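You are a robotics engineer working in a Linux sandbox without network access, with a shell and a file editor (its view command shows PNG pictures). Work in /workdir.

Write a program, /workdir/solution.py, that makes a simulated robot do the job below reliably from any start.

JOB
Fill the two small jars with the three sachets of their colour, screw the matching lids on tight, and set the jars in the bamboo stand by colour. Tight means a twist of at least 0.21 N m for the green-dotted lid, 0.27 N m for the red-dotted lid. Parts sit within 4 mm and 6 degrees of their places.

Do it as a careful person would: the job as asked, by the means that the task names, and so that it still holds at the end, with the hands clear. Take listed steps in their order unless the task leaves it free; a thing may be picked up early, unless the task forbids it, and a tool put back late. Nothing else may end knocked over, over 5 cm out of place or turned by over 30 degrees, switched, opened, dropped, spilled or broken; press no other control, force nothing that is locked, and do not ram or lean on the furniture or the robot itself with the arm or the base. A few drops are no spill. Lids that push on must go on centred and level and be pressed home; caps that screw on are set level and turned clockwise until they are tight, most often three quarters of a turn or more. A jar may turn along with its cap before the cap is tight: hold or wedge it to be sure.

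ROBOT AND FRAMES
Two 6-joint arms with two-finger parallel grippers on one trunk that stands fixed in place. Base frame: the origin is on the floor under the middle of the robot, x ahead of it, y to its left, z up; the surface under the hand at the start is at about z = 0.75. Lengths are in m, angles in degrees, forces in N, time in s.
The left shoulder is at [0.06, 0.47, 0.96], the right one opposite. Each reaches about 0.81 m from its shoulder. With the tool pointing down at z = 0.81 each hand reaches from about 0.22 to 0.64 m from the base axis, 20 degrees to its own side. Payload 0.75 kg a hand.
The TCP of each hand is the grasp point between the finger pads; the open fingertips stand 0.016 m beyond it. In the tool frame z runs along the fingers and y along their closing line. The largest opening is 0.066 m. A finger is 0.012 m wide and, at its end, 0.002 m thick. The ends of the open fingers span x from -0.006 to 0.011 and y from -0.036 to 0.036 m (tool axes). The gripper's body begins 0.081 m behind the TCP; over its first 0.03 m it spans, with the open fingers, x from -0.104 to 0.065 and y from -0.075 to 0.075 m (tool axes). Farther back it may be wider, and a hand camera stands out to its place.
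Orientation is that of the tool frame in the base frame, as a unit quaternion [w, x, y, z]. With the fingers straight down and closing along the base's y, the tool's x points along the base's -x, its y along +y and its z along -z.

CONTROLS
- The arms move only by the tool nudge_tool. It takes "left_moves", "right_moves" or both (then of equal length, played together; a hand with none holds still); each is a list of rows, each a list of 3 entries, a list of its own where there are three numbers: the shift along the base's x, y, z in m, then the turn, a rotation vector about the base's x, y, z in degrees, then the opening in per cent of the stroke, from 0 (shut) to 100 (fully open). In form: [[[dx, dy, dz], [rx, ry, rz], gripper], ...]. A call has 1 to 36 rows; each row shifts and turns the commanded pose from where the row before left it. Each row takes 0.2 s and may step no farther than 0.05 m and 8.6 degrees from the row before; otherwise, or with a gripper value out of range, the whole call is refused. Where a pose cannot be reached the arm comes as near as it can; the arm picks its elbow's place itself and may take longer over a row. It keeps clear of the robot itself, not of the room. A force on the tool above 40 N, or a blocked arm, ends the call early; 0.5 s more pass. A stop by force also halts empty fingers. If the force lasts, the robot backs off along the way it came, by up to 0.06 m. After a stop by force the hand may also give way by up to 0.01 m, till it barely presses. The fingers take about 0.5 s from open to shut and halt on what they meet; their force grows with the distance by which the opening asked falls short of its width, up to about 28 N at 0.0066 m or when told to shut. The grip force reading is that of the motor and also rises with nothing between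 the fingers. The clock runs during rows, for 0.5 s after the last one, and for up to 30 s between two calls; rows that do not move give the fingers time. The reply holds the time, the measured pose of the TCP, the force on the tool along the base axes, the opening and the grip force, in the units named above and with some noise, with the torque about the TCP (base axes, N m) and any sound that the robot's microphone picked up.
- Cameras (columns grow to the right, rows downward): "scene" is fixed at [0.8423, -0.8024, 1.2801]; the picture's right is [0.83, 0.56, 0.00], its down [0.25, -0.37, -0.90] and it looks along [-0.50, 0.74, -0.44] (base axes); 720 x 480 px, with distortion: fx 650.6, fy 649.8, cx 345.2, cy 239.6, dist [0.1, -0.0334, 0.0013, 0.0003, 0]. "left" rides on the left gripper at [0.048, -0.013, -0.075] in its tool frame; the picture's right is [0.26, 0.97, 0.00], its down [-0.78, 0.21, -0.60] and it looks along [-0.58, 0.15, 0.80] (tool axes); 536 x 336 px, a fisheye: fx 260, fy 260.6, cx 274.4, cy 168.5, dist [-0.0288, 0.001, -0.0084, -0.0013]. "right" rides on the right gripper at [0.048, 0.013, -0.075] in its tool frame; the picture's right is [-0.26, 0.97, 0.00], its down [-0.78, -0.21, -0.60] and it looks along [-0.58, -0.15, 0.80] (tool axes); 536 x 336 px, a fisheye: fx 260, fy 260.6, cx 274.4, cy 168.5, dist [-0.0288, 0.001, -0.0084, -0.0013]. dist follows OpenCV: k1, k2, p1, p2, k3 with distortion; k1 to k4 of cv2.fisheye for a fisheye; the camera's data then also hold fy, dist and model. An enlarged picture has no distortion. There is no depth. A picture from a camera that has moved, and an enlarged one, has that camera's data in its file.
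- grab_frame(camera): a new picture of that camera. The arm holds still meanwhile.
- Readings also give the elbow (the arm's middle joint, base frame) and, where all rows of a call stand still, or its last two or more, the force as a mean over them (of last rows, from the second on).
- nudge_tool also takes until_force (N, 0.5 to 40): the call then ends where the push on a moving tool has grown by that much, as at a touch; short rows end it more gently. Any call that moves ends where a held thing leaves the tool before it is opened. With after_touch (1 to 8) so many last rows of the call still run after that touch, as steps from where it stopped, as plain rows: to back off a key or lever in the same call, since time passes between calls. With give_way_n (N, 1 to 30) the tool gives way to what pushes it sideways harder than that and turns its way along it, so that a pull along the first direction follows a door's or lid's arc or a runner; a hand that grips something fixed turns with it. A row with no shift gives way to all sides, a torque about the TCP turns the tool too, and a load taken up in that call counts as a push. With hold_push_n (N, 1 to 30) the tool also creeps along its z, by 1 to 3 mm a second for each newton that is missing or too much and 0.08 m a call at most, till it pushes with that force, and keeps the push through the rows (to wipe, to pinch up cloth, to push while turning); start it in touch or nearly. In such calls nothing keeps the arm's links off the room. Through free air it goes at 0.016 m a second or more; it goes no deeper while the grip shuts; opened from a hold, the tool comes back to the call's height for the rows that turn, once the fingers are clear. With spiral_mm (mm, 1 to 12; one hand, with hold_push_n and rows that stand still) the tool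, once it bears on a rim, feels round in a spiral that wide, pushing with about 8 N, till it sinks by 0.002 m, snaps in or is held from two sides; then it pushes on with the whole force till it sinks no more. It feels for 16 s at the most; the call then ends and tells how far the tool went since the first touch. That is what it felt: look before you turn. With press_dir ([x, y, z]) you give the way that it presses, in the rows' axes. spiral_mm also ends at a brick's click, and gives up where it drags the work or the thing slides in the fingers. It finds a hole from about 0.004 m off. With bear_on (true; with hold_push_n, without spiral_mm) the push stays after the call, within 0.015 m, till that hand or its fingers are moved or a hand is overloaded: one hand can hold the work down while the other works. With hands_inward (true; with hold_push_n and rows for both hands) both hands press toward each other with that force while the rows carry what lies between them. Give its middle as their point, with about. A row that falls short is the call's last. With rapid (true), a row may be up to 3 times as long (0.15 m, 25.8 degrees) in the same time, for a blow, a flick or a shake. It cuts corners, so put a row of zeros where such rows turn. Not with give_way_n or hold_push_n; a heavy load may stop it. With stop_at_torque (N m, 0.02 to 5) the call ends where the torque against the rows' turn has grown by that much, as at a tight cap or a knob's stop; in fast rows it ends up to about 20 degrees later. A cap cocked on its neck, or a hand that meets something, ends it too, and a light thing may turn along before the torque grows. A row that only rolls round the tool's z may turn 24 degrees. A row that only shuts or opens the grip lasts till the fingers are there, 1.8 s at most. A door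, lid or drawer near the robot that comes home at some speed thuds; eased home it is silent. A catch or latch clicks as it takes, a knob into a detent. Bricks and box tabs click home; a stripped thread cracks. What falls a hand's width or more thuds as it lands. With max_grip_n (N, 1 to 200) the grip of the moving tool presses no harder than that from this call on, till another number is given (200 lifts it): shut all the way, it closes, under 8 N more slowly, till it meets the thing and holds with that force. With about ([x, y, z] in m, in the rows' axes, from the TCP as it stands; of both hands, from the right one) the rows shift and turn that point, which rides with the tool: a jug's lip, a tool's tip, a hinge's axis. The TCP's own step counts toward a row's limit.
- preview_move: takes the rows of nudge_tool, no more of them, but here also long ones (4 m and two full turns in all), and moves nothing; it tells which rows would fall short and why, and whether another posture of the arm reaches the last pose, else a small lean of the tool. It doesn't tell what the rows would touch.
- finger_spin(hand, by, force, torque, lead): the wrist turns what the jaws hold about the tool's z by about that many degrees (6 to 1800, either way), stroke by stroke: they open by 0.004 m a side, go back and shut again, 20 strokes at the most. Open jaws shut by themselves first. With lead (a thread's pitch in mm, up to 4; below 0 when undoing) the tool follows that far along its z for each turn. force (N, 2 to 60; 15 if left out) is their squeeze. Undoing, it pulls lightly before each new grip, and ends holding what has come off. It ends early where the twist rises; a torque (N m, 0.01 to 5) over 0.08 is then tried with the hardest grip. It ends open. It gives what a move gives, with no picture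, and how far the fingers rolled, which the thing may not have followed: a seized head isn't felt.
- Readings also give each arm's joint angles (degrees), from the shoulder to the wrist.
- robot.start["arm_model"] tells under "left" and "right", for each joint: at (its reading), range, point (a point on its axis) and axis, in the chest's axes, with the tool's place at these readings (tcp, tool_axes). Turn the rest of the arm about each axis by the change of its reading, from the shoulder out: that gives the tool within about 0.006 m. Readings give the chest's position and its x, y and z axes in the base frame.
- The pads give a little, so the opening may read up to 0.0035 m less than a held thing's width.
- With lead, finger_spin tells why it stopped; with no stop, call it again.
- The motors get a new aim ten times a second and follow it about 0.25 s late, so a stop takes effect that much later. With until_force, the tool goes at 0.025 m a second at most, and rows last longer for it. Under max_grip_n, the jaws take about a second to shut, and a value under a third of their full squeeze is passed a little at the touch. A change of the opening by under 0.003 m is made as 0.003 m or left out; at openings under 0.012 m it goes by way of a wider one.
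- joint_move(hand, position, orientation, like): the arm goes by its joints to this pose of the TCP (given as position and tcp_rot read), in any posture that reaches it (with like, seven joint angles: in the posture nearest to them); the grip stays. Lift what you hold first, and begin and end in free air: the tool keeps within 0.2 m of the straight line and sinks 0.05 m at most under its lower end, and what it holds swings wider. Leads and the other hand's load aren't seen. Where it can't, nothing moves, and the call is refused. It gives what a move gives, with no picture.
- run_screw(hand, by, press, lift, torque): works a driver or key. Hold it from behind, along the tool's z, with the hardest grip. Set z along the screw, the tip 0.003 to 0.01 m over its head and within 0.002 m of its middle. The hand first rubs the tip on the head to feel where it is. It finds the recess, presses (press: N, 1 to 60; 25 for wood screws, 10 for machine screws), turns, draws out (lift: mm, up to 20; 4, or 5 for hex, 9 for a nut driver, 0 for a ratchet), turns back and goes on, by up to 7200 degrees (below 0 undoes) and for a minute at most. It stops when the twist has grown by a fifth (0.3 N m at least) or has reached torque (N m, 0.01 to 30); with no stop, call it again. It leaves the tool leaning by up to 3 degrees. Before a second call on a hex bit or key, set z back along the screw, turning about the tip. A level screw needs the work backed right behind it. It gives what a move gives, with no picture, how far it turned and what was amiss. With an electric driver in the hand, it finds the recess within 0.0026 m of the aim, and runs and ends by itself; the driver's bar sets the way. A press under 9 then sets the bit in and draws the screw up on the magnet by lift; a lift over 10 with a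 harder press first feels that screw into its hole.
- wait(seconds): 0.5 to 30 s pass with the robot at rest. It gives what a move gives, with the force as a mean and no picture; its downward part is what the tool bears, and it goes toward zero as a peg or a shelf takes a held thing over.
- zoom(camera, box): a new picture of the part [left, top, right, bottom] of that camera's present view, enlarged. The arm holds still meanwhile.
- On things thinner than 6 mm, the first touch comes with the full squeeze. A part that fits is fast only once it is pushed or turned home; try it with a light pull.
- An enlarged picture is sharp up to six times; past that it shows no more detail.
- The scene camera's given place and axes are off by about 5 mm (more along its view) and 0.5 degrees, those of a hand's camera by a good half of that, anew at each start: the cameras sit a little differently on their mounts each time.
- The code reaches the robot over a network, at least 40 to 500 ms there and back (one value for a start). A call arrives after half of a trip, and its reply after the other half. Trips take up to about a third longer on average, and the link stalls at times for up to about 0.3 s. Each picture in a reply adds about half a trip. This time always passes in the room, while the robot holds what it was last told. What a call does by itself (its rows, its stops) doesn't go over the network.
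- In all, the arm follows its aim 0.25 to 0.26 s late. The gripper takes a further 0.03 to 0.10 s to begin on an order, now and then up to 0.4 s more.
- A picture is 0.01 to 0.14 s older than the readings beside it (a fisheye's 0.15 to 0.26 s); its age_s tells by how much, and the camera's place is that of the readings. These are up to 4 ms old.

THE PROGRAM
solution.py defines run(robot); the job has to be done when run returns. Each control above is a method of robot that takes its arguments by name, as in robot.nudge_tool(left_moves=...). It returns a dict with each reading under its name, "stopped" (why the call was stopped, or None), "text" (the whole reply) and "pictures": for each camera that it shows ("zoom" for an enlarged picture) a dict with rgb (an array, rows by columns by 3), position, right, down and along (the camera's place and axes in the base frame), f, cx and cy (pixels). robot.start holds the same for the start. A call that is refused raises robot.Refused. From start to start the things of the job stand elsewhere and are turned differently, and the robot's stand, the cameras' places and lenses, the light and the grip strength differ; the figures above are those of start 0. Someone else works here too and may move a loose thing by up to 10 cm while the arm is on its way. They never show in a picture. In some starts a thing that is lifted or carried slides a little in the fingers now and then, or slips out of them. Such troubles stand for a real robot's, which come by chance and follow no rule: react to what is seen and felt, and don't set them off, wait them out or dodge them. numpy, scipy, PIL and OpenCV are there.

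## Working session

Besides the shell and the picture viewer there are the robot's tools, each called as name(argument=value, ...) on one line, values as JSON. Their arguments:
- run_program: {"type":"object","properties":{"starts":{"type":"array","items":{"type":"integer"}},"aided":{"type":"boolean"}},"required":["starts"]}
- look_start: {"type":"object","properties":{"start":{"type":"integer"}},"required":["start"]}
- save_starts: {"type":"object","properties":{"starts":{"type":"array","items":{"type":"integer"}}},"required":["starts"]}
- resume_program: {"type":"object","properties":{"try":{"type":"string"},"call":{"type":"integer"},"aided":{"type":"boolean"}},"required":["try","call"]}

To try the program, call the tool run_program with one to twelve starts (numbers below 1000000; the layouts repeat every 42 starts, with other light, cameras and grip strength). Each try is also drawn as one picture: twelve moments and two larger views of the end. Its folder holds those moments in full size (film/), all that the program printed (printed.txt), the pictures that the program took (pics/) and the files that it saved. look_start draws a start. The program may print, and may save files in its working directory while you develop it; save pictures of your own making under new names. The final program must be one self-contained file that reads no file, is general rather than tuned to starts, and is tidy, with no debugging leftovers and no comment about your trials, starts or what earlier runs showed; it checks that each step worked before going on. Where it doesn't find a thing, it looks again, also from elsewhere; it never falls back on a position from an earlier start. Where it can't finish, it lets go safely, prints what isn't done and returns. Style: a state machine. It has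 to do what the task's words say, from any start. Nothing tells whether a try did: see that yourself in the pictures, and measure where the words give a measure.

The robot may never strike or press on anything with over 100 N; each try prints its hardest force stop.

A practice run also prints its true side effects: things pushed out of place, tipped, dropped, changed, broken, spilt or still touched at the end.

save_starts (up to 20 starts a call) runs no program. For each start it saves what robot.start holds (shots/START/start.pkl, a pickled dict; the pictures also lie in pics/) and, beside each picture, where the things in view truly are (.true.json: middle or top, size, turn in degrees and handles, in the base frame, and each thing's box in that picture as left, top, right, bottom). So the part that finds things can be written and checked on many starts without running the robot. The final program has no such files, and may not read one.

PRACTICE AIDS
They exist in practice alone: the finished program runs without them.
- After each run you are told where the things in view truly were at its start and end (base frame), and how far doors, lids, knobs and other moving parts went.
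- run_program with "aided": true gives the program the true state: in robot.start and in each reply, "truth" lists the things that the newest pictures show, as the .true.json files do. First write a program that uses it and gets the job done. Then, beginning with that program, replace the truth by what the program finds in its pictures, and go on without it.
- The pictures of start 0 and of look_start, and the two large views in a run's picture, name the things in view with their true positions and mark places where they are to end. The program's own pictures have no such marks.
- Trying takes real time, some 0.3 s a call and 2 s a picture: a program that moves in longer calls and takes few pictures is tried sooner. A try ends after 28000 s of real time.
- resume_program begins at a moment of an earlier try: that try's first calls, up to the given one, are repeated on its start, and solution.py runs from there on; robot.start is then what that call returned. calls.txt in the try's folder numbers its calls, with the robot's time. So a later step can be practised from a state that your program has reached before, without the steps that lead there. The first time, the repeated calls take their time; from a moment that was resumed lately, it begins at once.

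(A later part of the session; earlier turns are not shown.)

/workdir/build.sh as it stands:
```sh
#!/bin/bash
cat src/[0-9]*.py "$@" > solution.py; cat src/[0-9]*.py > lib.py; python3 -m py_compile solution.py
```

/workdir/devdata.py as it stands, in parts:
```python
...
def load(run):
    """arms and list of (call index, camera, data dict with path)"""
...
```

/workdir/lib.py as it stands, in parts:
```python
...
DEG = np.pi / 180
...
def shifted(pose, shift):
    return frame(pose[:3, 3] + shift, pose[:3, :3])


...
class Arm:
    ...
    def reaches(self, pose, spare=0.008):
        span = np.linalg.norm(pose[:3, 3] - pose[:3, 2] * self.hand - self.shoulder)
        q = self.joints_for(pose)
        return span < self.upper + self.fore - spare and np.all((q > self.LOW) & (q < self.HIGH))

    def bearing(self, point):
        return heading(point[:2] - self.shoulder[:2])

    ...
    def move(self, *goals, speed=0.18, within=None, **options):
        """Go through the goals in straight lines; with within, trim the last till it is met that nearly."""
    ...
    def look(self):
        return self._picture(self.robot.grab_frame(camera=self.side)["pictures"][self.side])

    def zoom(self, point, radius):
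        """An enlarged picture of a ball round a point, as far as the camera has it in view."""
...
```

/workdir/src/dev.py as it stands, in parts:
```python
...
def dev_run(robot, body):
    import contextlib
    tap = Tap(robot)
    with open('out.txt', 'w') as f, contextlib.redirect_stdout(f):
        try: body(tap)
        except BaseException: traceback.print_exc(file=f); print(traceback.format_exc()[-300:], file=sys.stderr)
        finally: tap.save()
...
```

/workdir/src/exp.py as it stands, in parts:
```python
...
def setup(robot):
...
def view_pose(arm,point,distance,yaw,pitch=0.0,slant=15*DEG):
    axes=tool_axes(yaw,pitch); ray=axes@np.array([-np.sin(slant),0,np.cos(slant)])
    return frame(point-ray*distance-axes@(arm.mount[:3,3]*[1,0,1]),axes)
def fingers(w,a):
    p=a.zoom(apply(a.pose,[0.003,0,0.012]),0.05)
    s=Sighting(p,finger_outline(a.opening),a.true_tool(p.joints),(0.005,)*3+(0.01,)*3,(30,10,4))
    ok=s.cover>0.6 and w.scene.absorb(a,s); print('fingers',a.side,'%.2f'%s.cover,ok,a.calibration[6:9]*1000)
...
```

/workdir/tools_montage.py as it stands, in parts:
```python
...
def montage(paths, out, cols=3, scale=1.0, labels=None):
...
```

```bash
cd /workdir && cat src/dev.py src/exp.py devdata.py tools_montage.py
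```

```text
# ---- development only
import pickle, sys, traceback
np.set_printoptions(suppress=True, linewidth=200, precision=2)
class Tap:
    def __init__(s, robot):
        s._r = robot; s.start = robot.start; s.Refused = robot.Refused; s.log = []; s.npic = 3
    def __getattr__(s, name):
        f = getattr(s._r, name)
        def g(**k):
            r = f(**k)
            s.log.append((name, k, {a: ({c: {x: y for x, y in p.items() if x != 'rgb'} for c, p in b.items()} if a == 'pictures' else b) for a, b in r.items()}))
            return r
        return g
    def save(s):
        pickle.dump(s.log, open('log.pkl', 'wb'))
        pickle.dump({k: v for k, v in s.start.items()}, open('start.pkl', 'wb'))
def dev_run(robot, body):
    import contextlib
    tap = Tap(robot)
    with open('out.txt', 'w') as f, contextlib.redirect_stdout(f):
        try: body(tap)
        except BaseException: traceback.print_exc(file=f); print(traceback.format_exc()[-300:], file=sys.stderr)
        finally: tap.save()
def truth(robot, name): return [t for t in robot.start['truth'] if name in t['name']]
def show(arm, goal, tag=''):
    d = difference(arm.pose, goal); r = arm.reading
    print(tag, arm.side, 't', r['time_s'], 'n', len(arm.robot.log), 'miss', d[:3] * 1000, d[3:] / DEG, 'F', r[arm.side + '_force'], 'T', r[arm.side + '_wrist_torque'], 'open', arm.opening, r[arm.side + '_grasp_force'], r['stopped'] or '')
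class W: pass
def setup(robot):
    w=W(); w.robot=robot; w.L,w.R=Arm(robot,'left'),Arm(robot,'right')
    w.lids={c:Thing(c+' lid',lid_outline(c),0.045,0.015) for c in COLOURS}
    w.jars={c:Thing(c+' jar',jar_outline(c),0.06,0.08) for c in COLOURS}
    w.stand=Thing('stand',stand_outline,0.1,0.015,False)
    w.scene=Scene([w.L,w.R],[*w.lids.values(),*w.jars.values(),w.stand])
    T=robot.zoom(camera='scene',box=[0,0,720,480])['truth']+robot.start['truth']
    w.T=T
    for c in COLOURS:
        t=[t for t in T if c+'-dotted' in t['name']][0]; w.scene.put(w.lids[c],on_table(t['centre']))
    t=[t for t in T if 'stand' in t['name']][0]; w.scene.put(w.stand,on_table(t['centre'],t['yaw']*DEG))
    js=sorted(set(tuple(t['centre']) for t in T if t['name']=='small jar'),key=lambda c:c[1])
    w.scene.put(w.jars['green'],on_table(js[0])); w.scene.put(w.jars['red'],on_table(js[-1]))
    return w
def view_pose(arm,point,distance,yaw,pitch=0.0,slant=15*DEG):
    axes=tool_axes(yaw,pitch); ray=axes@np.array([-np.sin(slant),0,np.cos(slant)])
    return frame(point-ray*distance-axes@(arm.mount[:3,3]*[1,0,1]),axes)
def fingers(w,a):
    p=a.zoom(apply(a.pose,[0.003,0,0.012]),0.05)
    s=Sighting(p,finger_outline(a.opening),a.true_tool(p.joints),(0.005,)*3+(0.01,)*3,(30,10,4))
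    ok=s.cover>0.6 and w.scene.absorb(a,s); print('fingers',a.side,'%.2f'%s.cover,ok,a.calibration[6:9]*1000)
def sight(w,a,t,reach=0.025,fresh=False):
    a.lens.pose=a.pose@a.true_mount()
    if not a.lens.contains(a.lens.pixels(t.at(t.middle)),25): return False
    p=a.zoom(t.at(t.middle),t.radius+reach/2); s=t.fit(p,t.pose,reach); old=t.place.copy(); ok=False
    if s.cover>0.6:
        if fresh: w.scene.put(t,s.pose)
        ok=w.scene.absorb(a,s,t)
    print('  sight',a.side,t.name,'cover %.2f'%s.cover,ok,'odd %.1f'%getattr(s,'oddness',-1),'moved',(t.place-old)[:2]*1000,'at',t.place[:2]*1000)
    return ok
def calibrate(w,a,things,point):
    first=True
    b=a.bearing(point)
    for dyaw,pitch,d in((0,0,0.30),(50,0,0.28),(-50,0,0.28),(0,30,0.30),(0,-10,0.26),(40,30,0.3),(-40,30,0.3)):
        g=view_pose(a,point,d,b+dyaw*DEG,pitch*DEG)
        if not a.reaches(g) or g[2,3]<0.925: continue
        a.move(g); show(a,g)
        if first: fingers(w,a); first=False
        for t in things: sight(w,a,t)
    sd=np.sqrt(np.diag(w.scene.doubt))[a.slots]
    print('cal',a.calibration[:6]/DEG,a.calibration[6:9]*1000,'sd',sd[:6]/DEG)
def snap(w,a=None,point=None,r=0.12):
    sc=Picture(w.robot.start['pictures']['scene'])
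    point=a.pose[:3,3] if point is None else point
    u=sc.pixels(point); h=sc.focal[0]*r/np.linalg.norm(point-sc.eye); u=np.clip(u,[h*1.5,h],sc.size-[h*1.5,h])
    r=w.robot.zoom(camera='scene',box=[max(0,u[0]-1.5*h),max(0,u[1]-h),min(720,u[0]+1.5*h),min(480,u[1]+h)])
    return r.get('truth')
def tt(T,*names):
    for t in T or []:
        if any(n in t['name'] for n in names): print('    T',t['name'],t['centre'],'yaw',t.get('yaw'),'tilt',t.get('tilt'),{k:v for k,v in t.items() if k not in('name','centre','yaw','tilt','size','foot_top_z','box')})
def fix_jars(w):
    R=w.R; p=R.look(); sc=0
    for c,o in(('green','red'),('red','green')):
        sc+=match(p,w.jars[c].outline,w.jars[c].pose,0.02)[1]-match(p,w.jars[o].outline,w.jars[c].pose,0.02)[1]
    if sc<0:
        a,b=w.jars['green'].pose,w.jars['red'].pose; w.scene.put(w.jars['green'],b); w.scene.put(w.jars['red'],a)
def see_jar(w,a,jar):
    b=a.bearing(jar.at(0))
    for dy in(0,40):
        g=view_pose(a,jar.at(0.08),0.24,b+dy*DEG,10*DEG,25*DEG); a.move(g); sight(w,a,jar)
def pick_lid(w,lid,yaw):
    R=w.R
    g=frame(lid.at(0.17),tool_axes(yaw)); R.move(g); sight(w,R,lid)
    g=frame(lid.at(0.06),tool_axes(yaw)); R.move(g,within=MM); sight(w,R,lid,0.008,True)
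    g=frame(lid.at(0.04),tool_axes(yaw)); R.move(g,within=0.8*MM,speed=0.05)
    g=frame(lid.at(0.0205),tool_axes(yaw)); R.move(g,within=0.8*MM,speed=0.03)
    R.set_grip(0); show(R,g,'shut')
    g=frame(lid.at(0.17),tool_axes(yaw)); R.move(g); show(R,g,'lifted')
def held(w,lid):
    R=w.R; p=R.zoom(apply(R.pose,[0,0,0.005]),0.045); s=Sighting(p,lid.outline,R.pose@frame([0,0,0.02],np.diag([-1.,1,-1])),(0.005,)*3+(0.1,0.1,0.001),(25,10,4)); h=inverse(R.pose)@s.pose
    print('held cover',s.cover,'dot',apply(h,Z*DOT_HEIGHT)*1000,'axis',h[:3,2]/DEG); return h
def state(w,lid,jar):
    T=snap(w,None,jar.at(0.1),0.08) or []; out=''
    for t in T:
        if lid.name.split()[0] in t['name'] or (t['name']=='small jar' and np.linalg.norm(np.array(t['centre'][:2])-jar.place[:2])<0.04): out+=' %s %s y%d t%d'%(t['name'][-3:],[round(1000*x) for x in t['centre']],t['yaw'],t['tilt'])
    return out
def carry_jar(w,jar,spot,pitch=0.0):
    R=w.R; ax=tool_axes(R.bearing(jar.at(0)),pitch)
    R.move(frame(jar.at(0.19),ax),within=MM); R.move(frame(jar.at(0.16),ax),within=MM,speed=0.05)
    g=frame(jar.at(0.131),ax); R.move(g,within=MM,speed=0.04); R.set_grip(0); show(R,g,'jar shut'); snap(w,R); R.look()
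    R.move(frame(jar.at(0.30),ax)); show(R,g,'up'); ax=tool_axes(R.bearing(np.array(spot)),pitch)
    R.move(frame((*spot,TABLE+0.30),ax),frame((*spot,TABLE+0.145),ax),within=MM); tt(snap(w,R),'jar')
    g=frame((*spot,TABLE+0.130),ax); R.move(g,speed=0.02,learn=False); show(R,g,'down'); R.set_grip(0.066); R.move(shifted(g,Z*0.08),speed=0.08)
    w.scene.put(jar,on_table(spot)); tt(snap(w,R),'jar')
def preview(a,poses):
    rows=[]; c=a.command
    for p in poses:
        d=difference(p,c); rows.append([d[:3].tolist(),(d[3:]/DEG).tolist(),a.grip]); c=p
    return a.robot.preview_move(**{a.side+'_moves':rows})
from lib import *
import pickle,glob,json
np.set_printoptions(suppress=True,linewidth=220,precision=2)
class Rb: pass
def load(run):
    """arms and list of (call index, camera, data dict with path)"""
    r=Rb(); r.start=pickle.load(open(run+'/start.pkl','rb')); log=pickle.load(open(run+'/log.pkl','rb'))
    files=sorted(glob.glob(run+'/pics/*.png'),key=lambda f:int(f.split('/')[-1].split('_')[0]))[3:]; pics={}; fi=0; last=r.start
    for i,(n,k,rep) in enumerate(log):
        if 'left_position' in rep: last=rep
        for c,p in (rep.get('pictures') or {}).items():
            pics[i+1]=(k.get('camera'),dict(p,path=files[fi]),last); fi+=1
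    return {h:Arm(r,h) for h in('left','right')},pics,log,r.start
def pic(arms,entry):
    cam,d,last=entry; d=dict(d,rgb=cv2.imread(d['path'])[...,::-1])
    if cam=='scene': return Picture(d)
    a=arms[cam]; a._take(last); return a._picture(d)
def draw(p,outline,pose,im=None,col=(255,0,255)):
    im=np.ascontiguousarray(p.rgb[...,::-1].astype(np.uint8)) if im is None else im
    for k,pts,o in outline(apply(inverse(pose),p.eye)):
        if len(pts):
            for u in p.pixels(apply(pose,pts)): cv2.circle(im,(int(u[0]*16),int(u[1]*16)),20,col,-1,cv2.LINE_AA,4)
    return im
import sys, cv2, numpy as np
def montage(paths, out, cols=3, scale=1.0, labels=None):
    ims=[]
    for i,p in enumerate(paths):
        im=cv2.imread(p) if isinstance(p,str) else p
        if scale!=1: im=cv2.resize(im,None,fx=scale,fy=scale,interpolation=cv2.INTER_AREA if scale<1 else cv2.INTER_CUBIC)
        im=im.copy()
        if labels is not None:
            cv2.putText(im,str(labels[i]),(4,16),cv2.FONT_HERSHEY_SIMPLEX,0.55,(0,255,255),1,cv2.LINE_AA)
        ims.append(im)
    h=max(i.shape[0] for i in ims); w=max(i.shape[1] for i in ims)
    rows=(len(ims)+cols-1)//cols
    M=np.zeros((rows*h,cols*w,3),np.uint8)
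    for i,im in enumerate(ims):
        M[(i//cols)*h:(i//cols)*h+im.shape[0],(i%cols)*w:(i%cols)*w+im.shape[1]]=im
    cv2.imwrite(out,M)
```

```bash
cd /workdir && cat body.py; ls runs; ls shots/0 shots/0/pics; python3 -c "
import json
for t in json.load(open('shots/0/pics/000_scene.true.json')): print(t)
"
```

```text
def body(robot):
    print([k for k in robot.start])
    def st():
        T=robot.zoom(camera='scene',box=[200,200,500,400])['truth']; out=''
        for t in T:
            if ('lid' in t['name'] or t['name']=='small jar') and np.linalg.norm(np.array(t['centre'][:2])-[.362,-.076])<0.04: out+=' %s %s y%d t%d'%(t['name'][-3:],[round(1000*x) for x in t['centre']],t['yaw'],t['tilt'])
        return out
    def pr(i,r): print(i,'roll',r['right_joint angles'][-1],'TR',r['right_wrist_torque'][2],'TL',r['left_wrist_torque'][2],'Fz',r['right_force'][2],r['right_opening'],r['right_position'][2],st(),[(k,r[k]) for k in r if k not in robot.start and 'allow' not in k and 'mean' not in k],r['stopped'] or '')
    O=[0,0,0]; A=unit(np.array([-0.17757091773627026, 0.14936635359660647, -4.99461292410008]))
    pr('back',robot.nudge_tool(right_moves=[[O,O,100]]*3+[[O,(-20*A).tolist(),100]]*13)); pr('shut',robot.nudge_tool(right_moves=[[O,O,0]]*3))
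    hi=0
    for i in range(45):
        step=4 if hi else 10
        r=robot.nudge_tool(right_moves=[[[0,0,-0.00001*step],(step*A).tolist(),0]]); pr(i,r)
        hi+=r['right_wrist_torque'][2]>0.17
        if r['stopped'] or r['right_joint angles'][-1]>160 or hi>20: break
def run(robot): dev_run(robot,body)
003_start0
004_start11
004_start2
004_start4
005_start2
006_start12
006_start2
006_start21
006_start34
007_start2
008_start2
009_start2
010_start2
011_start2
012_start2
shots/0:
pics
start.pkl

shots/0/pics:
000_left.json
000_left.png
000_left.true.json
000_right.json
000_right.png
000_right.true.json
000_scene.json
000_scene.png
000_scene.true.json
time_s
things
```

View /workdir/start0/pics/000_scene.png

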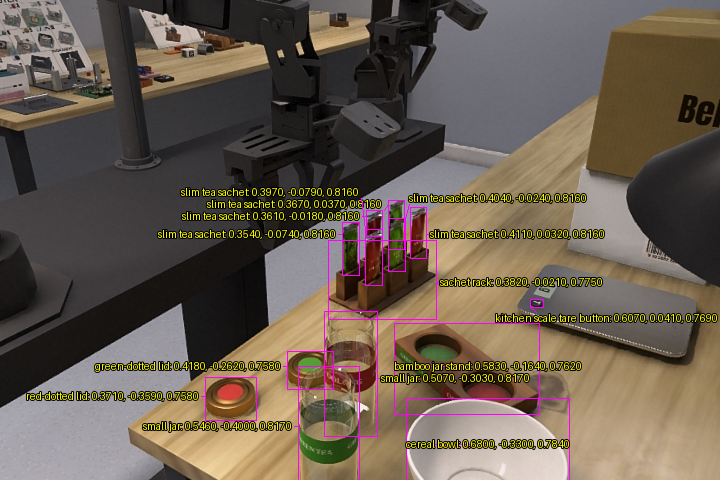

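```bash
cd /workdir && python3 -c "
import json
for t in json.load(open('shots/0/pics/000_scene.true.json'))['things']: print(t)
"
cat > layouts.py <<'E'
import json,glob,numpy as np
def things(s):
    out={}
    for c in('scene','left','right'):
        for t in json.load(open(f'shots/{s}/pics/000_{c}.true.json'))['things']:
            out[(t['name'],tuple(t.get('centre',t.get('top',[]))))]=t
    return list(out.values())
E
cat > an16.py <<'E'
from layouts import *
import cv2
from tools_montage import montage
import collections
cnt=collections.Counter()
ims=[]
for s in range(40):
    im=np.full((250,400,3),255,np.uint8)
    P=lambda x,y:(int((0.5-y)*380),int((0.85-x)*380))
    for sh in(-.47,.47): cv2.circle(im,P(.06,sh),int(.585*380),(200,200,200),1)
    for t in things(s):
        cnt[t['name']]+=1
        c=t['centre']; sz=t['size']; n=t['name']
        col=(0,160,0) if 'green' in n else (0,0,255) if 'red' in n else (255,0,0) if 'jar'==n[-3:] else (0,0,0)
        if 'lid' in n or n=='small jar' or 'bowl' in n: cv2.circle(im,P(*c[:2]),int(sz[0]/2*380),col,1,cv2.LINE_AA)
        else:
            a=np.radians(t['yaw']); R=np.array([[np.cos(a),-np.sin(a)],[np.sin(a),np.cos(a)]])
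            pts=[P(*(c[:2]+R@(np.array(k)*sz[:2]/2))) for k in((1,1),(1,-1),(-1,-1),(-1,1))]
            cv2.polylines(im,[np.array(pts)],True,(0,128,255) if 'stand' in n else col,1,cv2.LINE_AA)
    cv2.putText(im,str(s),(4,16),0,.55,(0,0,0),1); cv2.rectangle(im,(0,0),(399,249),(0,0,0),1)
    ims.append(im)
montage(ims[:20],'tmp/lay0.png',4); montage(ims[20:],'tmp/lay1.png',4); print(cnt)
E
python3 an16.py
```

```text
{'name': 'bamboo jar stand', 'centre': [0.583, -0.164, 0.762], 'size': [0.176, 0.084, 0.024], 'yaw': -24.0, 'tilt': 0, 'foot_top_z': [0.75, 0.774], 'box': [394, 323, 539, 414]}
{'name': 'small jar', 'centre': [0.546, -0.4, 0.817], 'size': [0.058, 0.058, 0.134], 'yaw': -121.0, 'tilt': 0, 'foot_top_z': [0.75, 0.884], 'box': [298, 366, 359, 489]}
{'name': 'slim tea sachet', 'centre': [0.367, 0.037, 0.816], 'size': [0.036, 0.12, 0.007], 'yaw': -97.0, 'tilt': 90, 'foot_top_z': [0.756, 0.876], 'box': [388, 200, 404, 249]}
{'name': 'slim tea sachet', 'centre': [0.354, -0.074, 0.816], 'size': [0.036, 0.12, 0.007], 'yaw': -97.0, 'tilt': 90, 'foot_top_z': [0.756, 0.876], 'box': [342, 222, 359, 275]}
{'name': 'slim tea sachet', 'centre': [0.404, -0.024, 0.816], 'size': [0.036, 0.12, 0.007], 'yaw': -97.0, 'tilt': 90, 'foot_top_z': [0.756, 0.876], 'box': [388, 218, 405, 271]}
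{'name': 'small jar', 'centre': [0.507, -0.303, 0.817], 'size': [0.058, 0.058, 0.134], 'yaw': 137.0, 'tilt': 0, 'foot_top_z': [0.75, 0.884], 'box': [324, 311, 377, 436]}
{'name': 'slim tea sachet', 'centre': [0.361, -0.018, 0.816], 'size': [0.036, 0.12, 0.007], 'yaw': -97.0, 'tilt': 90, 'foot_top_z': [0.756, 0.876], 'box': [366, 210, 382, 236]}
{'name': 'slim tea sachet', 'centre': [0.411, 0.032, 0.816], 'size': [0.036, 0.12, 0.007], 'yaw': -97.0, 'tilt': 90, 'foot_top_z': [0.756, 0.876], 'box': [410, 207, 426, 258]}
{'name': 'slim tea sachet', 'centre': [0.397, -0.079, 0.816], 'size': [0.036, 0.12, 0.007], 'yaw': -97.0, 'tilt': 90, 'foot_top_z': [0.756, 0.876], 'box': [365, 229, 382, 285]}
{'name': 'green-dotted lid', 'centre': [0.418, -0.262, 0.758], 'size': [0.06, 0.06, 0.016], 'yaw': -85.0, 'tilt': 0, 'foot_top_z': [0.75, 0.766], 'box': [287, 351, 333, 389]}
{'name': 'red-dotted lid', 'centre': [0.371, -0.359, 0.758], 'size': [0.06, 0.06, 0.016], 'yaw': -94.0, 'tilt': 0, 'foot_top_z': [0.75, 0.766], 'box': [205, 377, 256, 420]}
{'name': 'sachet rack', 'centre': [0.382, -0.021, 0.775], 'size': [0.172, 0.084, 0.05], 'yaw': -97.0, 'tilt': 0, 'foot_top_z': [0.75, 0.8], 'box': [328, 240, 436, 319]}
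{'name': 'cereal bowl', 'centre': [0.68, -0.33, 0.784], 'size': [0.15, 0.148, 0.068], 'yaw': -90.0, 'tilt': 0, 'foot_top_z': [0.75, 0.818], 'box': [406, 398, 569, 492]}
{'name': 'kitchen scale tare button', 'centre': [0.607, 0.041, 0.769], 'handles': [[0.607, 0.041, 0.771]], 'moves': 'slides', 'axis': [0.0, 0.0, -1.0], 'now': -0.0, 'shut_open': [0.0, 0.002], 'box': [530, 299, 543, 307]}Traceback (most recent call last):
  File "/workdir/an16.py", line 13, in <module>
    c=t['centre']; sz=t['size']; n=t['name']
                      ~^^^^^^^^
KeyError: 'size'
```

```bash
cd /workdir && sed -i "s/c=t\['centre'\]; sz=t\['size'\]; n=t\['name'\]/c=t['centre']; sz=t.get('size',[.01,.01,.01]); n=t['name']; t.setdefault('yaw',0)/" an16.py && python3 an16.py
```

```text
Counter({'slim tea sachet': 240, 'small jar': 80, 'bamboo jar stand': 40, 'green-dotted lid': 40, 'red-dotted lid': 40, 'sachet rack': 40, 'kitchen scale tare button': 39, 'kitchen scale': 31, 'cereal bowl': 26, 'big white box': 10, 'game controller': 2, 'controller grip button': 1, 'controller thumb stick': 1})
```

View /workdir/tmp/lay0.png

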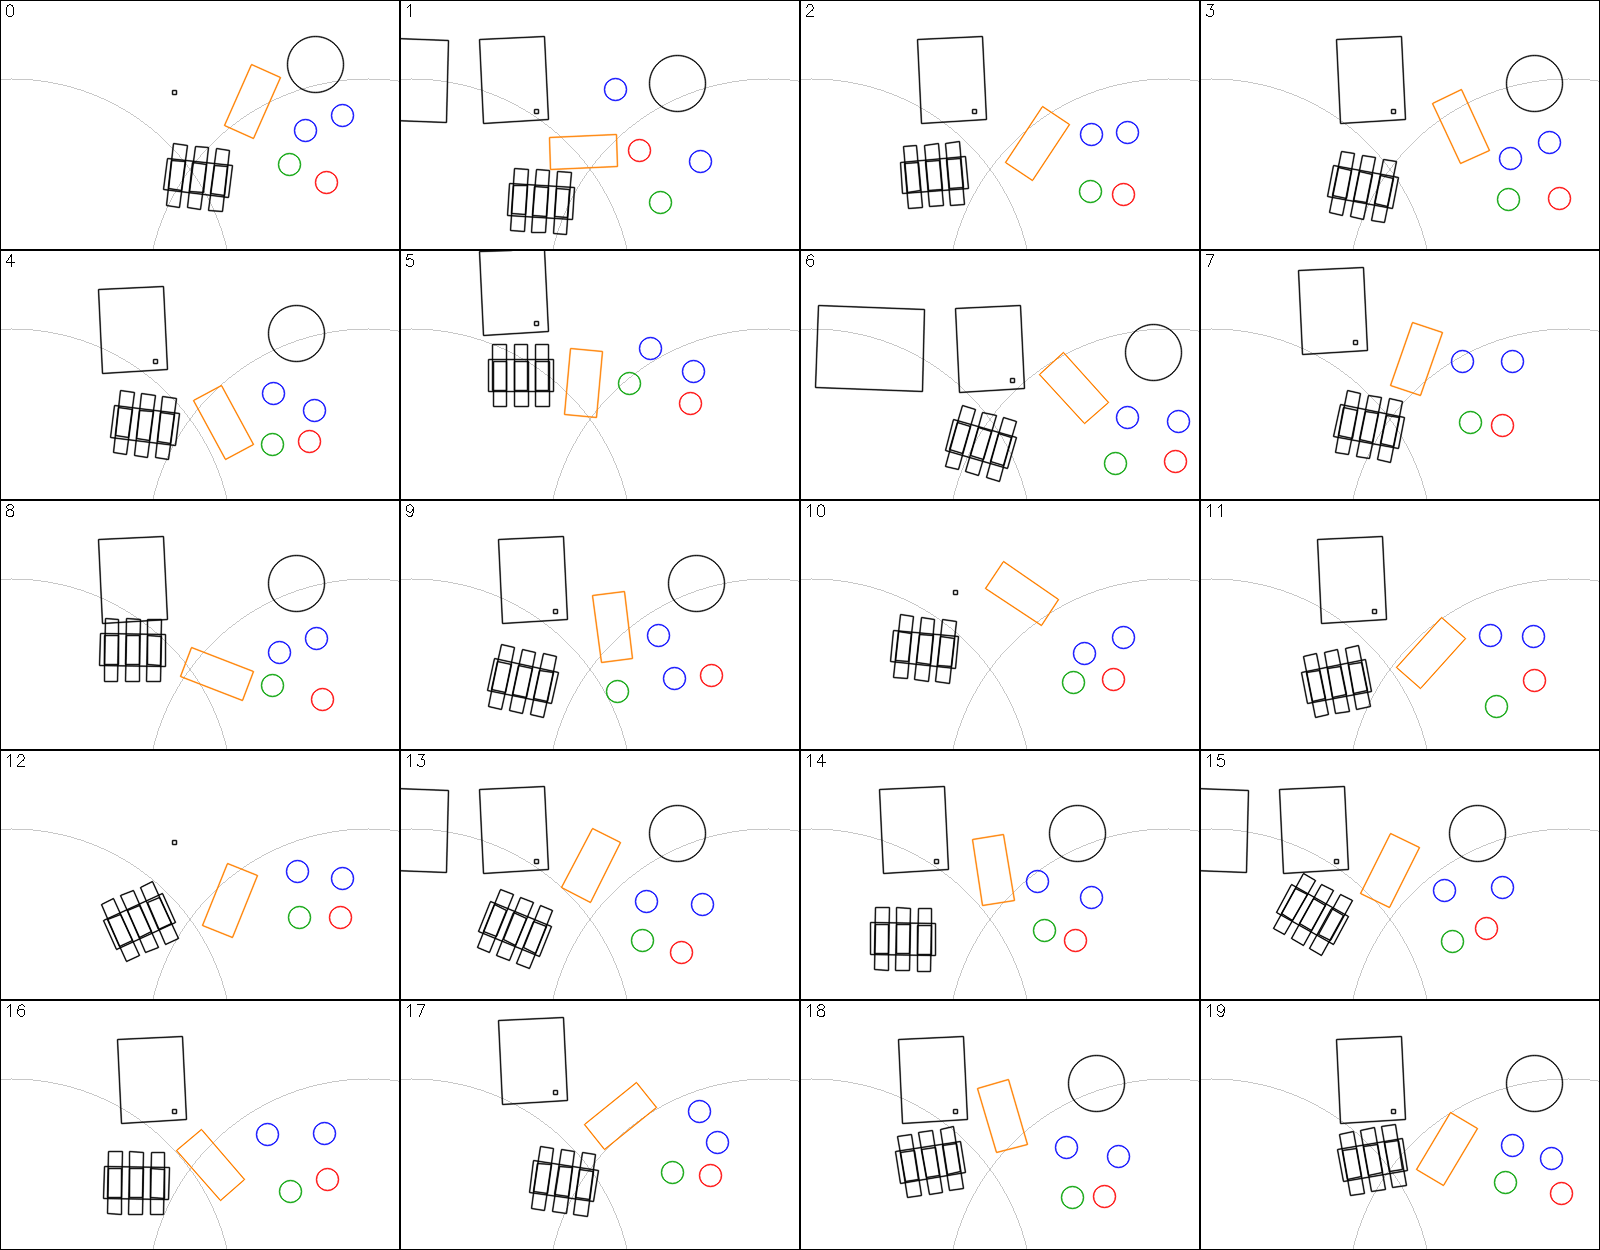

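View /workdir/tmp/lay1.png

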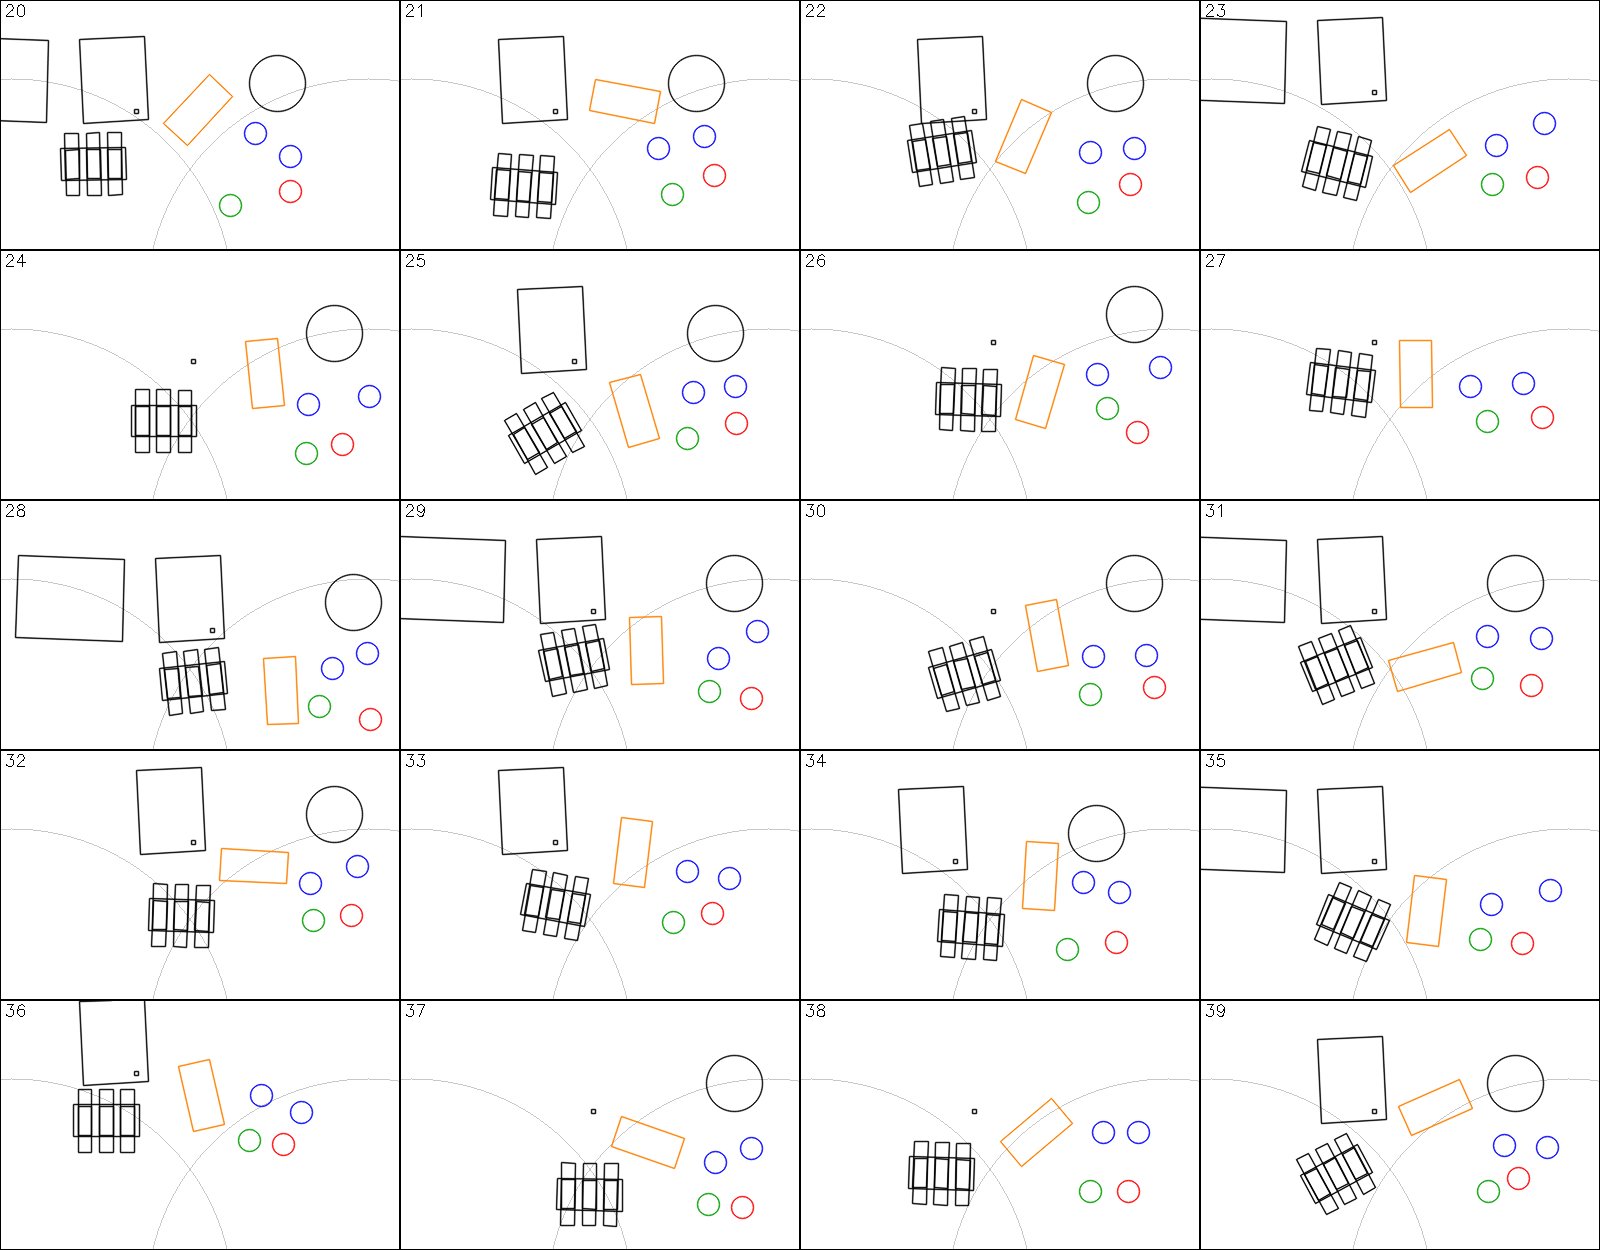

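```bash
cd /workdir && cat > body.py <<'E'
def body(robot):
    w=setup(robot); L=w.L
    t=[t for t in w.T if 'rack' in t['name']][0]; c=np.array(t['centre']); yaw=t['yaw']*DEG
    b=L.bearing(c)
    L.move(shifted(L.pose,Z*0.02))
    first=True
    for y,pitch,d,sl in((b,0,0.34,15),(yaw,10,0.32,15),(b+45*DEG,15,0.32,15),(b,35,0.32,15),(yaw,35,0.30,15),(yaw,30,0.27,25)):
        g=view_pose(L,c,d,y,pitch*DEG,sl*DEG)
        print(g[:3,3],L.reaches(g))
        if not L.reaches(g) or g[2,3]<0.93: continue
        L.move(g); 
        if first: fingers(w,L); first=False
        L.look(); L.zoom(c+Z*0.02,0.13)
def run(robot): dev_run(robot,body)
E
./build.sh src/dev.py src/exp.py body.py
```

```text
(no output)
```

run_program(starts=[2,12,34], aided=true)

```text
start 2: the program ran to its end; ended at 22 s after 18 calls; force stops 0; side effects: none; picture: runs/013_start2/film.png
truly, at the start (base frame, m): bamboo jar stand middle [0.472, -0.125, 0.762], turned 147.0 degrees; small jar middle [0.501, -0.362, 0.817], turned 7.0 degrees; slim tea sachet middle [0.362, 0.201, 0.816], turned -85.0 degrees; slim tea sachet middle [0.371, 0.09, 0.816], turned -85.0 degrees; slim tea sachet middle [0.41, 0.149, 0.816], turned -85.0 degrees; small jar middle [0.495, -0.266, 0.817], turned 0.0 degrees; slim tea sachet middle [0.367, 0.146, 0.816], turned -85.0 degrees; slim tea sachet middle [0.406, 0.205, 0.816], turned -85.0 degrees; slim tea sachet middle [0.415, 0.094, 0.816], turned -85.0 degrees; green-dotted lid middle [0.345, -0.265, 0.758], turned -90.0 degrees; red-dotted lid middle [0.337, -0.35, 0.758], turned -96.0 degrees; sachet rack middle [0.389, 0.147, 0.775], turned -85.0 degrees; kitchen scale tare button middle [0.557, 0.04, 0.769],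 slid to -0.0 (shut 0.0, open 0.002); kitchen scale middle [0.64, 0.1, 0.759], turned -87.0 degrees
truly, at the end (base frame, m): bamboo jar stand middle [0.472, -0.125, 0.762], turned 147.0 degrees; small jar middle [0.501, -0.362, 0.817], turned 7.0 degrees; slim tea sachet middle [0.362, 0.201, 0.816], turned -85.0 degrees; slim tea sachet middle [0.371, 0.09, 0.816], turned -85.0 degrees; slim tea sachet middle [0.41, 0.149, 0.816], turned -85.0 degrees; small jar middle [0.495, -0.266, 0.817], turned 0.0 degrees; slim tea sachet middle [0.367, 0.146, 0.816], turned -85.0 degrees; slim tea sachet middle [0.406, 0.205, 0.816], turned -85.0 degrees; slim tea sachet middle [0.415, 0.094, 0.816], turned -85.0 degrees; green-dotted lid middle [0.345, -0.265, 0.758], turned -90.0 degrees; red-dotted lid middle [0.337, -0.35, 0.758], turned -96.0 degrees; sachet rack middle [0.389, 0.147, 0.775], turned -85.0 degrees; big white box middle [0.641, 0.415, 0.827], turned -92.0 degrees; kitchen scale tare button middle [0.557, 0.04, 0.769], slid to -0.0 (shut 0.0, open 0.002); kitchen scale middle [0.64, 0.1, 0.759], turned -87.0 degrees; big parcel middle [0.749, 0.405, 1.015], turned -93.0 degrees
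truly, parts that move: kitchen scale tare button slides from 0 (shut) to 2 (open) mm: -0 at the start, -0 to -0 on the way, -0 at the end

start 12: the program ran to its end; ended at 15 s after 18 calls; force stops 0; side effects: none; picture: runs/013_start12/film.png
truly, at the start (base frame, m): bamboo jar stand middle [0.455, -0.105, 0.762], turned 158.0 degrees; small jar middle [0.511, -0.402, 0.817], turned -91.0 degrees; slim tea sachet middle [0.356, 0.175, 0.816], turned -66.0 degrees; slim tea sachet middle [0.401, 0.072, 0.816], turned -66.0 degrees; slim tea sachet middle [0.419, 0.141, 0.816], turned -66.0 degrees; small jar middle [0.529, -0.283, 0.817], turned 56.0 degrees; slim tea sachet middle [0.379, 0.124, 0.816], turned -66.0 degrees; slim tea sachet middle [0.396, 0.193, 0.816], turned -66.0 degrees; slim tea sachet middle [0.441, 0.09, 0.816], turned -66.0 degrees; green-dotted lid middle [0.408, -0.289, 0.758], turned -91.0 degrees; red-dotted lid middle [0.41, -0.396, 0.758], turned -83.0 degrees; sachet rack middle [0.399, 0.133, 0.775], turned -66.0 degrees; kitchen scale tare button middle [0.607, 0.04, 0.769], slid to -0.0 (shut 0.0, open 0.002)
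truly, at the end (base frame, m): bamboo jar stand middle [0.455, -0.105, 0.762], turned 158.0 degrees; small jar middle [0.511, -0.402, 0.817], turned -91.0 degrees; slim tea sachet middle [0.356, 0.175, 0.816], turned -66.0 degrees; slim tea sachet middle [0.401, 0.072, 0.816], turned -66.0 degrees; slim tea sachet middle [0.419, 0.141, 0.816], turned -66.0 degrees; small jar middle [0.529, -0.283, 0.817], turned 56.0 degrees; slim tea sachet middle [0.379, 0.124, 0.816], turned -66.0 degrees; slim tea sachet middle [0.396, 0.193, 0.816], turned -66.0 degrees; slim tea sachet middle [0.441, 0.09, 0.816], turned -66.0 degrees; green-dotted lid middle [0.408, -0.289, 0.758], turned -91.0 degrees; red-dotted lid middle [0.41, -0.396, 0.758], turned -83.0 degrees; sachet rack middle [0.399, 0.133, 0.775], turned -66.0 degrees; kitchen scale tare button middle [0.607, 0.04, 0.769], slid to -0.0 (shut 0.0, open 0.002); big white box middle [0.691, 0.415, 0.827], turned -92.0 degrees; kitchen scale middle [0.69, 0.1, 0.759], turned -87.0 degrees
truly, parts that move: kitchen scale tare button slides from 0 (shut) to 2 (open) mm: -0 at the start, -0 to -0 on the way, -0 at the end

start 34: the program ran to its end; ended at 23 s after 18 calls; force stops 0; side effects: none; picture: runs/013_start34/film.png
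truly, at the start (base frame, m): bamboo jar stand middle [0.519, -0.133, 0.762], turned -3.0 degrees; small jar middle [0.475, -0.341, 0.817], turned 125.0 degrees; slim tea sachet middle [0.364, 0.108, 0.816], turned -94.0 degrees; slim tea sachet middle [0.356, -0.004, 0.816], turned -94.0 degrees; slim tea sachet middle [0.404, 0.049, 0.816], turned -94.0 degrees; small jar middle [0.501, -0.247, 0.817], turned -160.0 degrees; slim tea sachet middle [0.36, 0.052, 0.816], turned -94.0 degrees; slim tea sachet middle [0.408, 0.105, 0.816], turned -94.0 degrees; slim tea sachet middle [0.4, -0.007, 0.816], turned -94.0 degrees; green-dotted lid middle [0.326, -0.203, 0.758], turned -88.0 degrees; red-dotted lid middle [0.344, -0.333, 0.758], turned -87.0 degrees; sachet rack middle [0.382, 0.05, 0.775], turned -94.0 degrees; kitchen scale tare button middle [0.557, 0.09, 0.769], slid to -0.0 (shut 0.0, open 0.002); cereal bowl middle [0.63, -0.28, 0.784], turned -90.0 degrees; kitchen scale middle [0.64, 0.15, 0.759], turned -87.0 degrees
truly, at the end (base frame, m): bamboo jar stand middle [0.519, -0.133, 0.762], turned -3.0 degrees; small jar middle [0.475, -0.341, 0.817], turned 125.0 degrees; slim tea sachet middle [0.364, 0.108, 0.816], turned -94.0 degrees; slim tea sachet middle [0.356, -0.004, 0.816], turned -94.0 degrees; slim tea sachet middle [0.404, 0.049, 0.816], turned -94.0 degrees; small jar middle [0.501, -0.247, 0.817], turned -160.0 degrees; slim tea sachet middle [0.36, 0.052, 0.816], turned -94.0 degrees; slim tea sachet middle [0.408, 0.105, 0.816], turned -94.0 degrees; slim tea sachet middle [0.4, -0.007, 0.816], turned -94.0 degrees; green-dotted lid middle [0.326, -0.203, 0.758], turned -88.0 degrees; red-dotted lid middle [0.344, -0.333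, 0.758], turned -87.0 degrees; sachet rack middle [0.382, 0.05, 0.775], turned -94.0 degrees; kitchen scale tare button middle [0.557, 0.09, 0.769], slid to -0.0 (shut 0.0, open 0.002); kitchen scale middle [0.64, 0.15, 0.759], turned -87.0 degrees; cereal bowl middle [0.63, -0.28, 0.784], turned -90.0 degrees; big white box middle [0.641, 0.465, 0.827], turned -92.0 degrees
truly, parts that move: kitchen scale tare button slides from 0 (shut) to 2 (open) mm: -0 at the start, -0 to -0 on the way, -0 at the end
```

```bash
cd /workdir && ls runs/013_start2/pics/*.png | wc -l; python3 -c "
from tools_montage import montage
import glob
fs=[f for s in (2,12,34) for f in sorted(glob.glob(f'runs/013_start{s}/pics/*zoom.png'))[2:]]
print(len(fs)); montage(fs[:12],'tmp/m.png',4,0.72)"
```

```text
15
15
```

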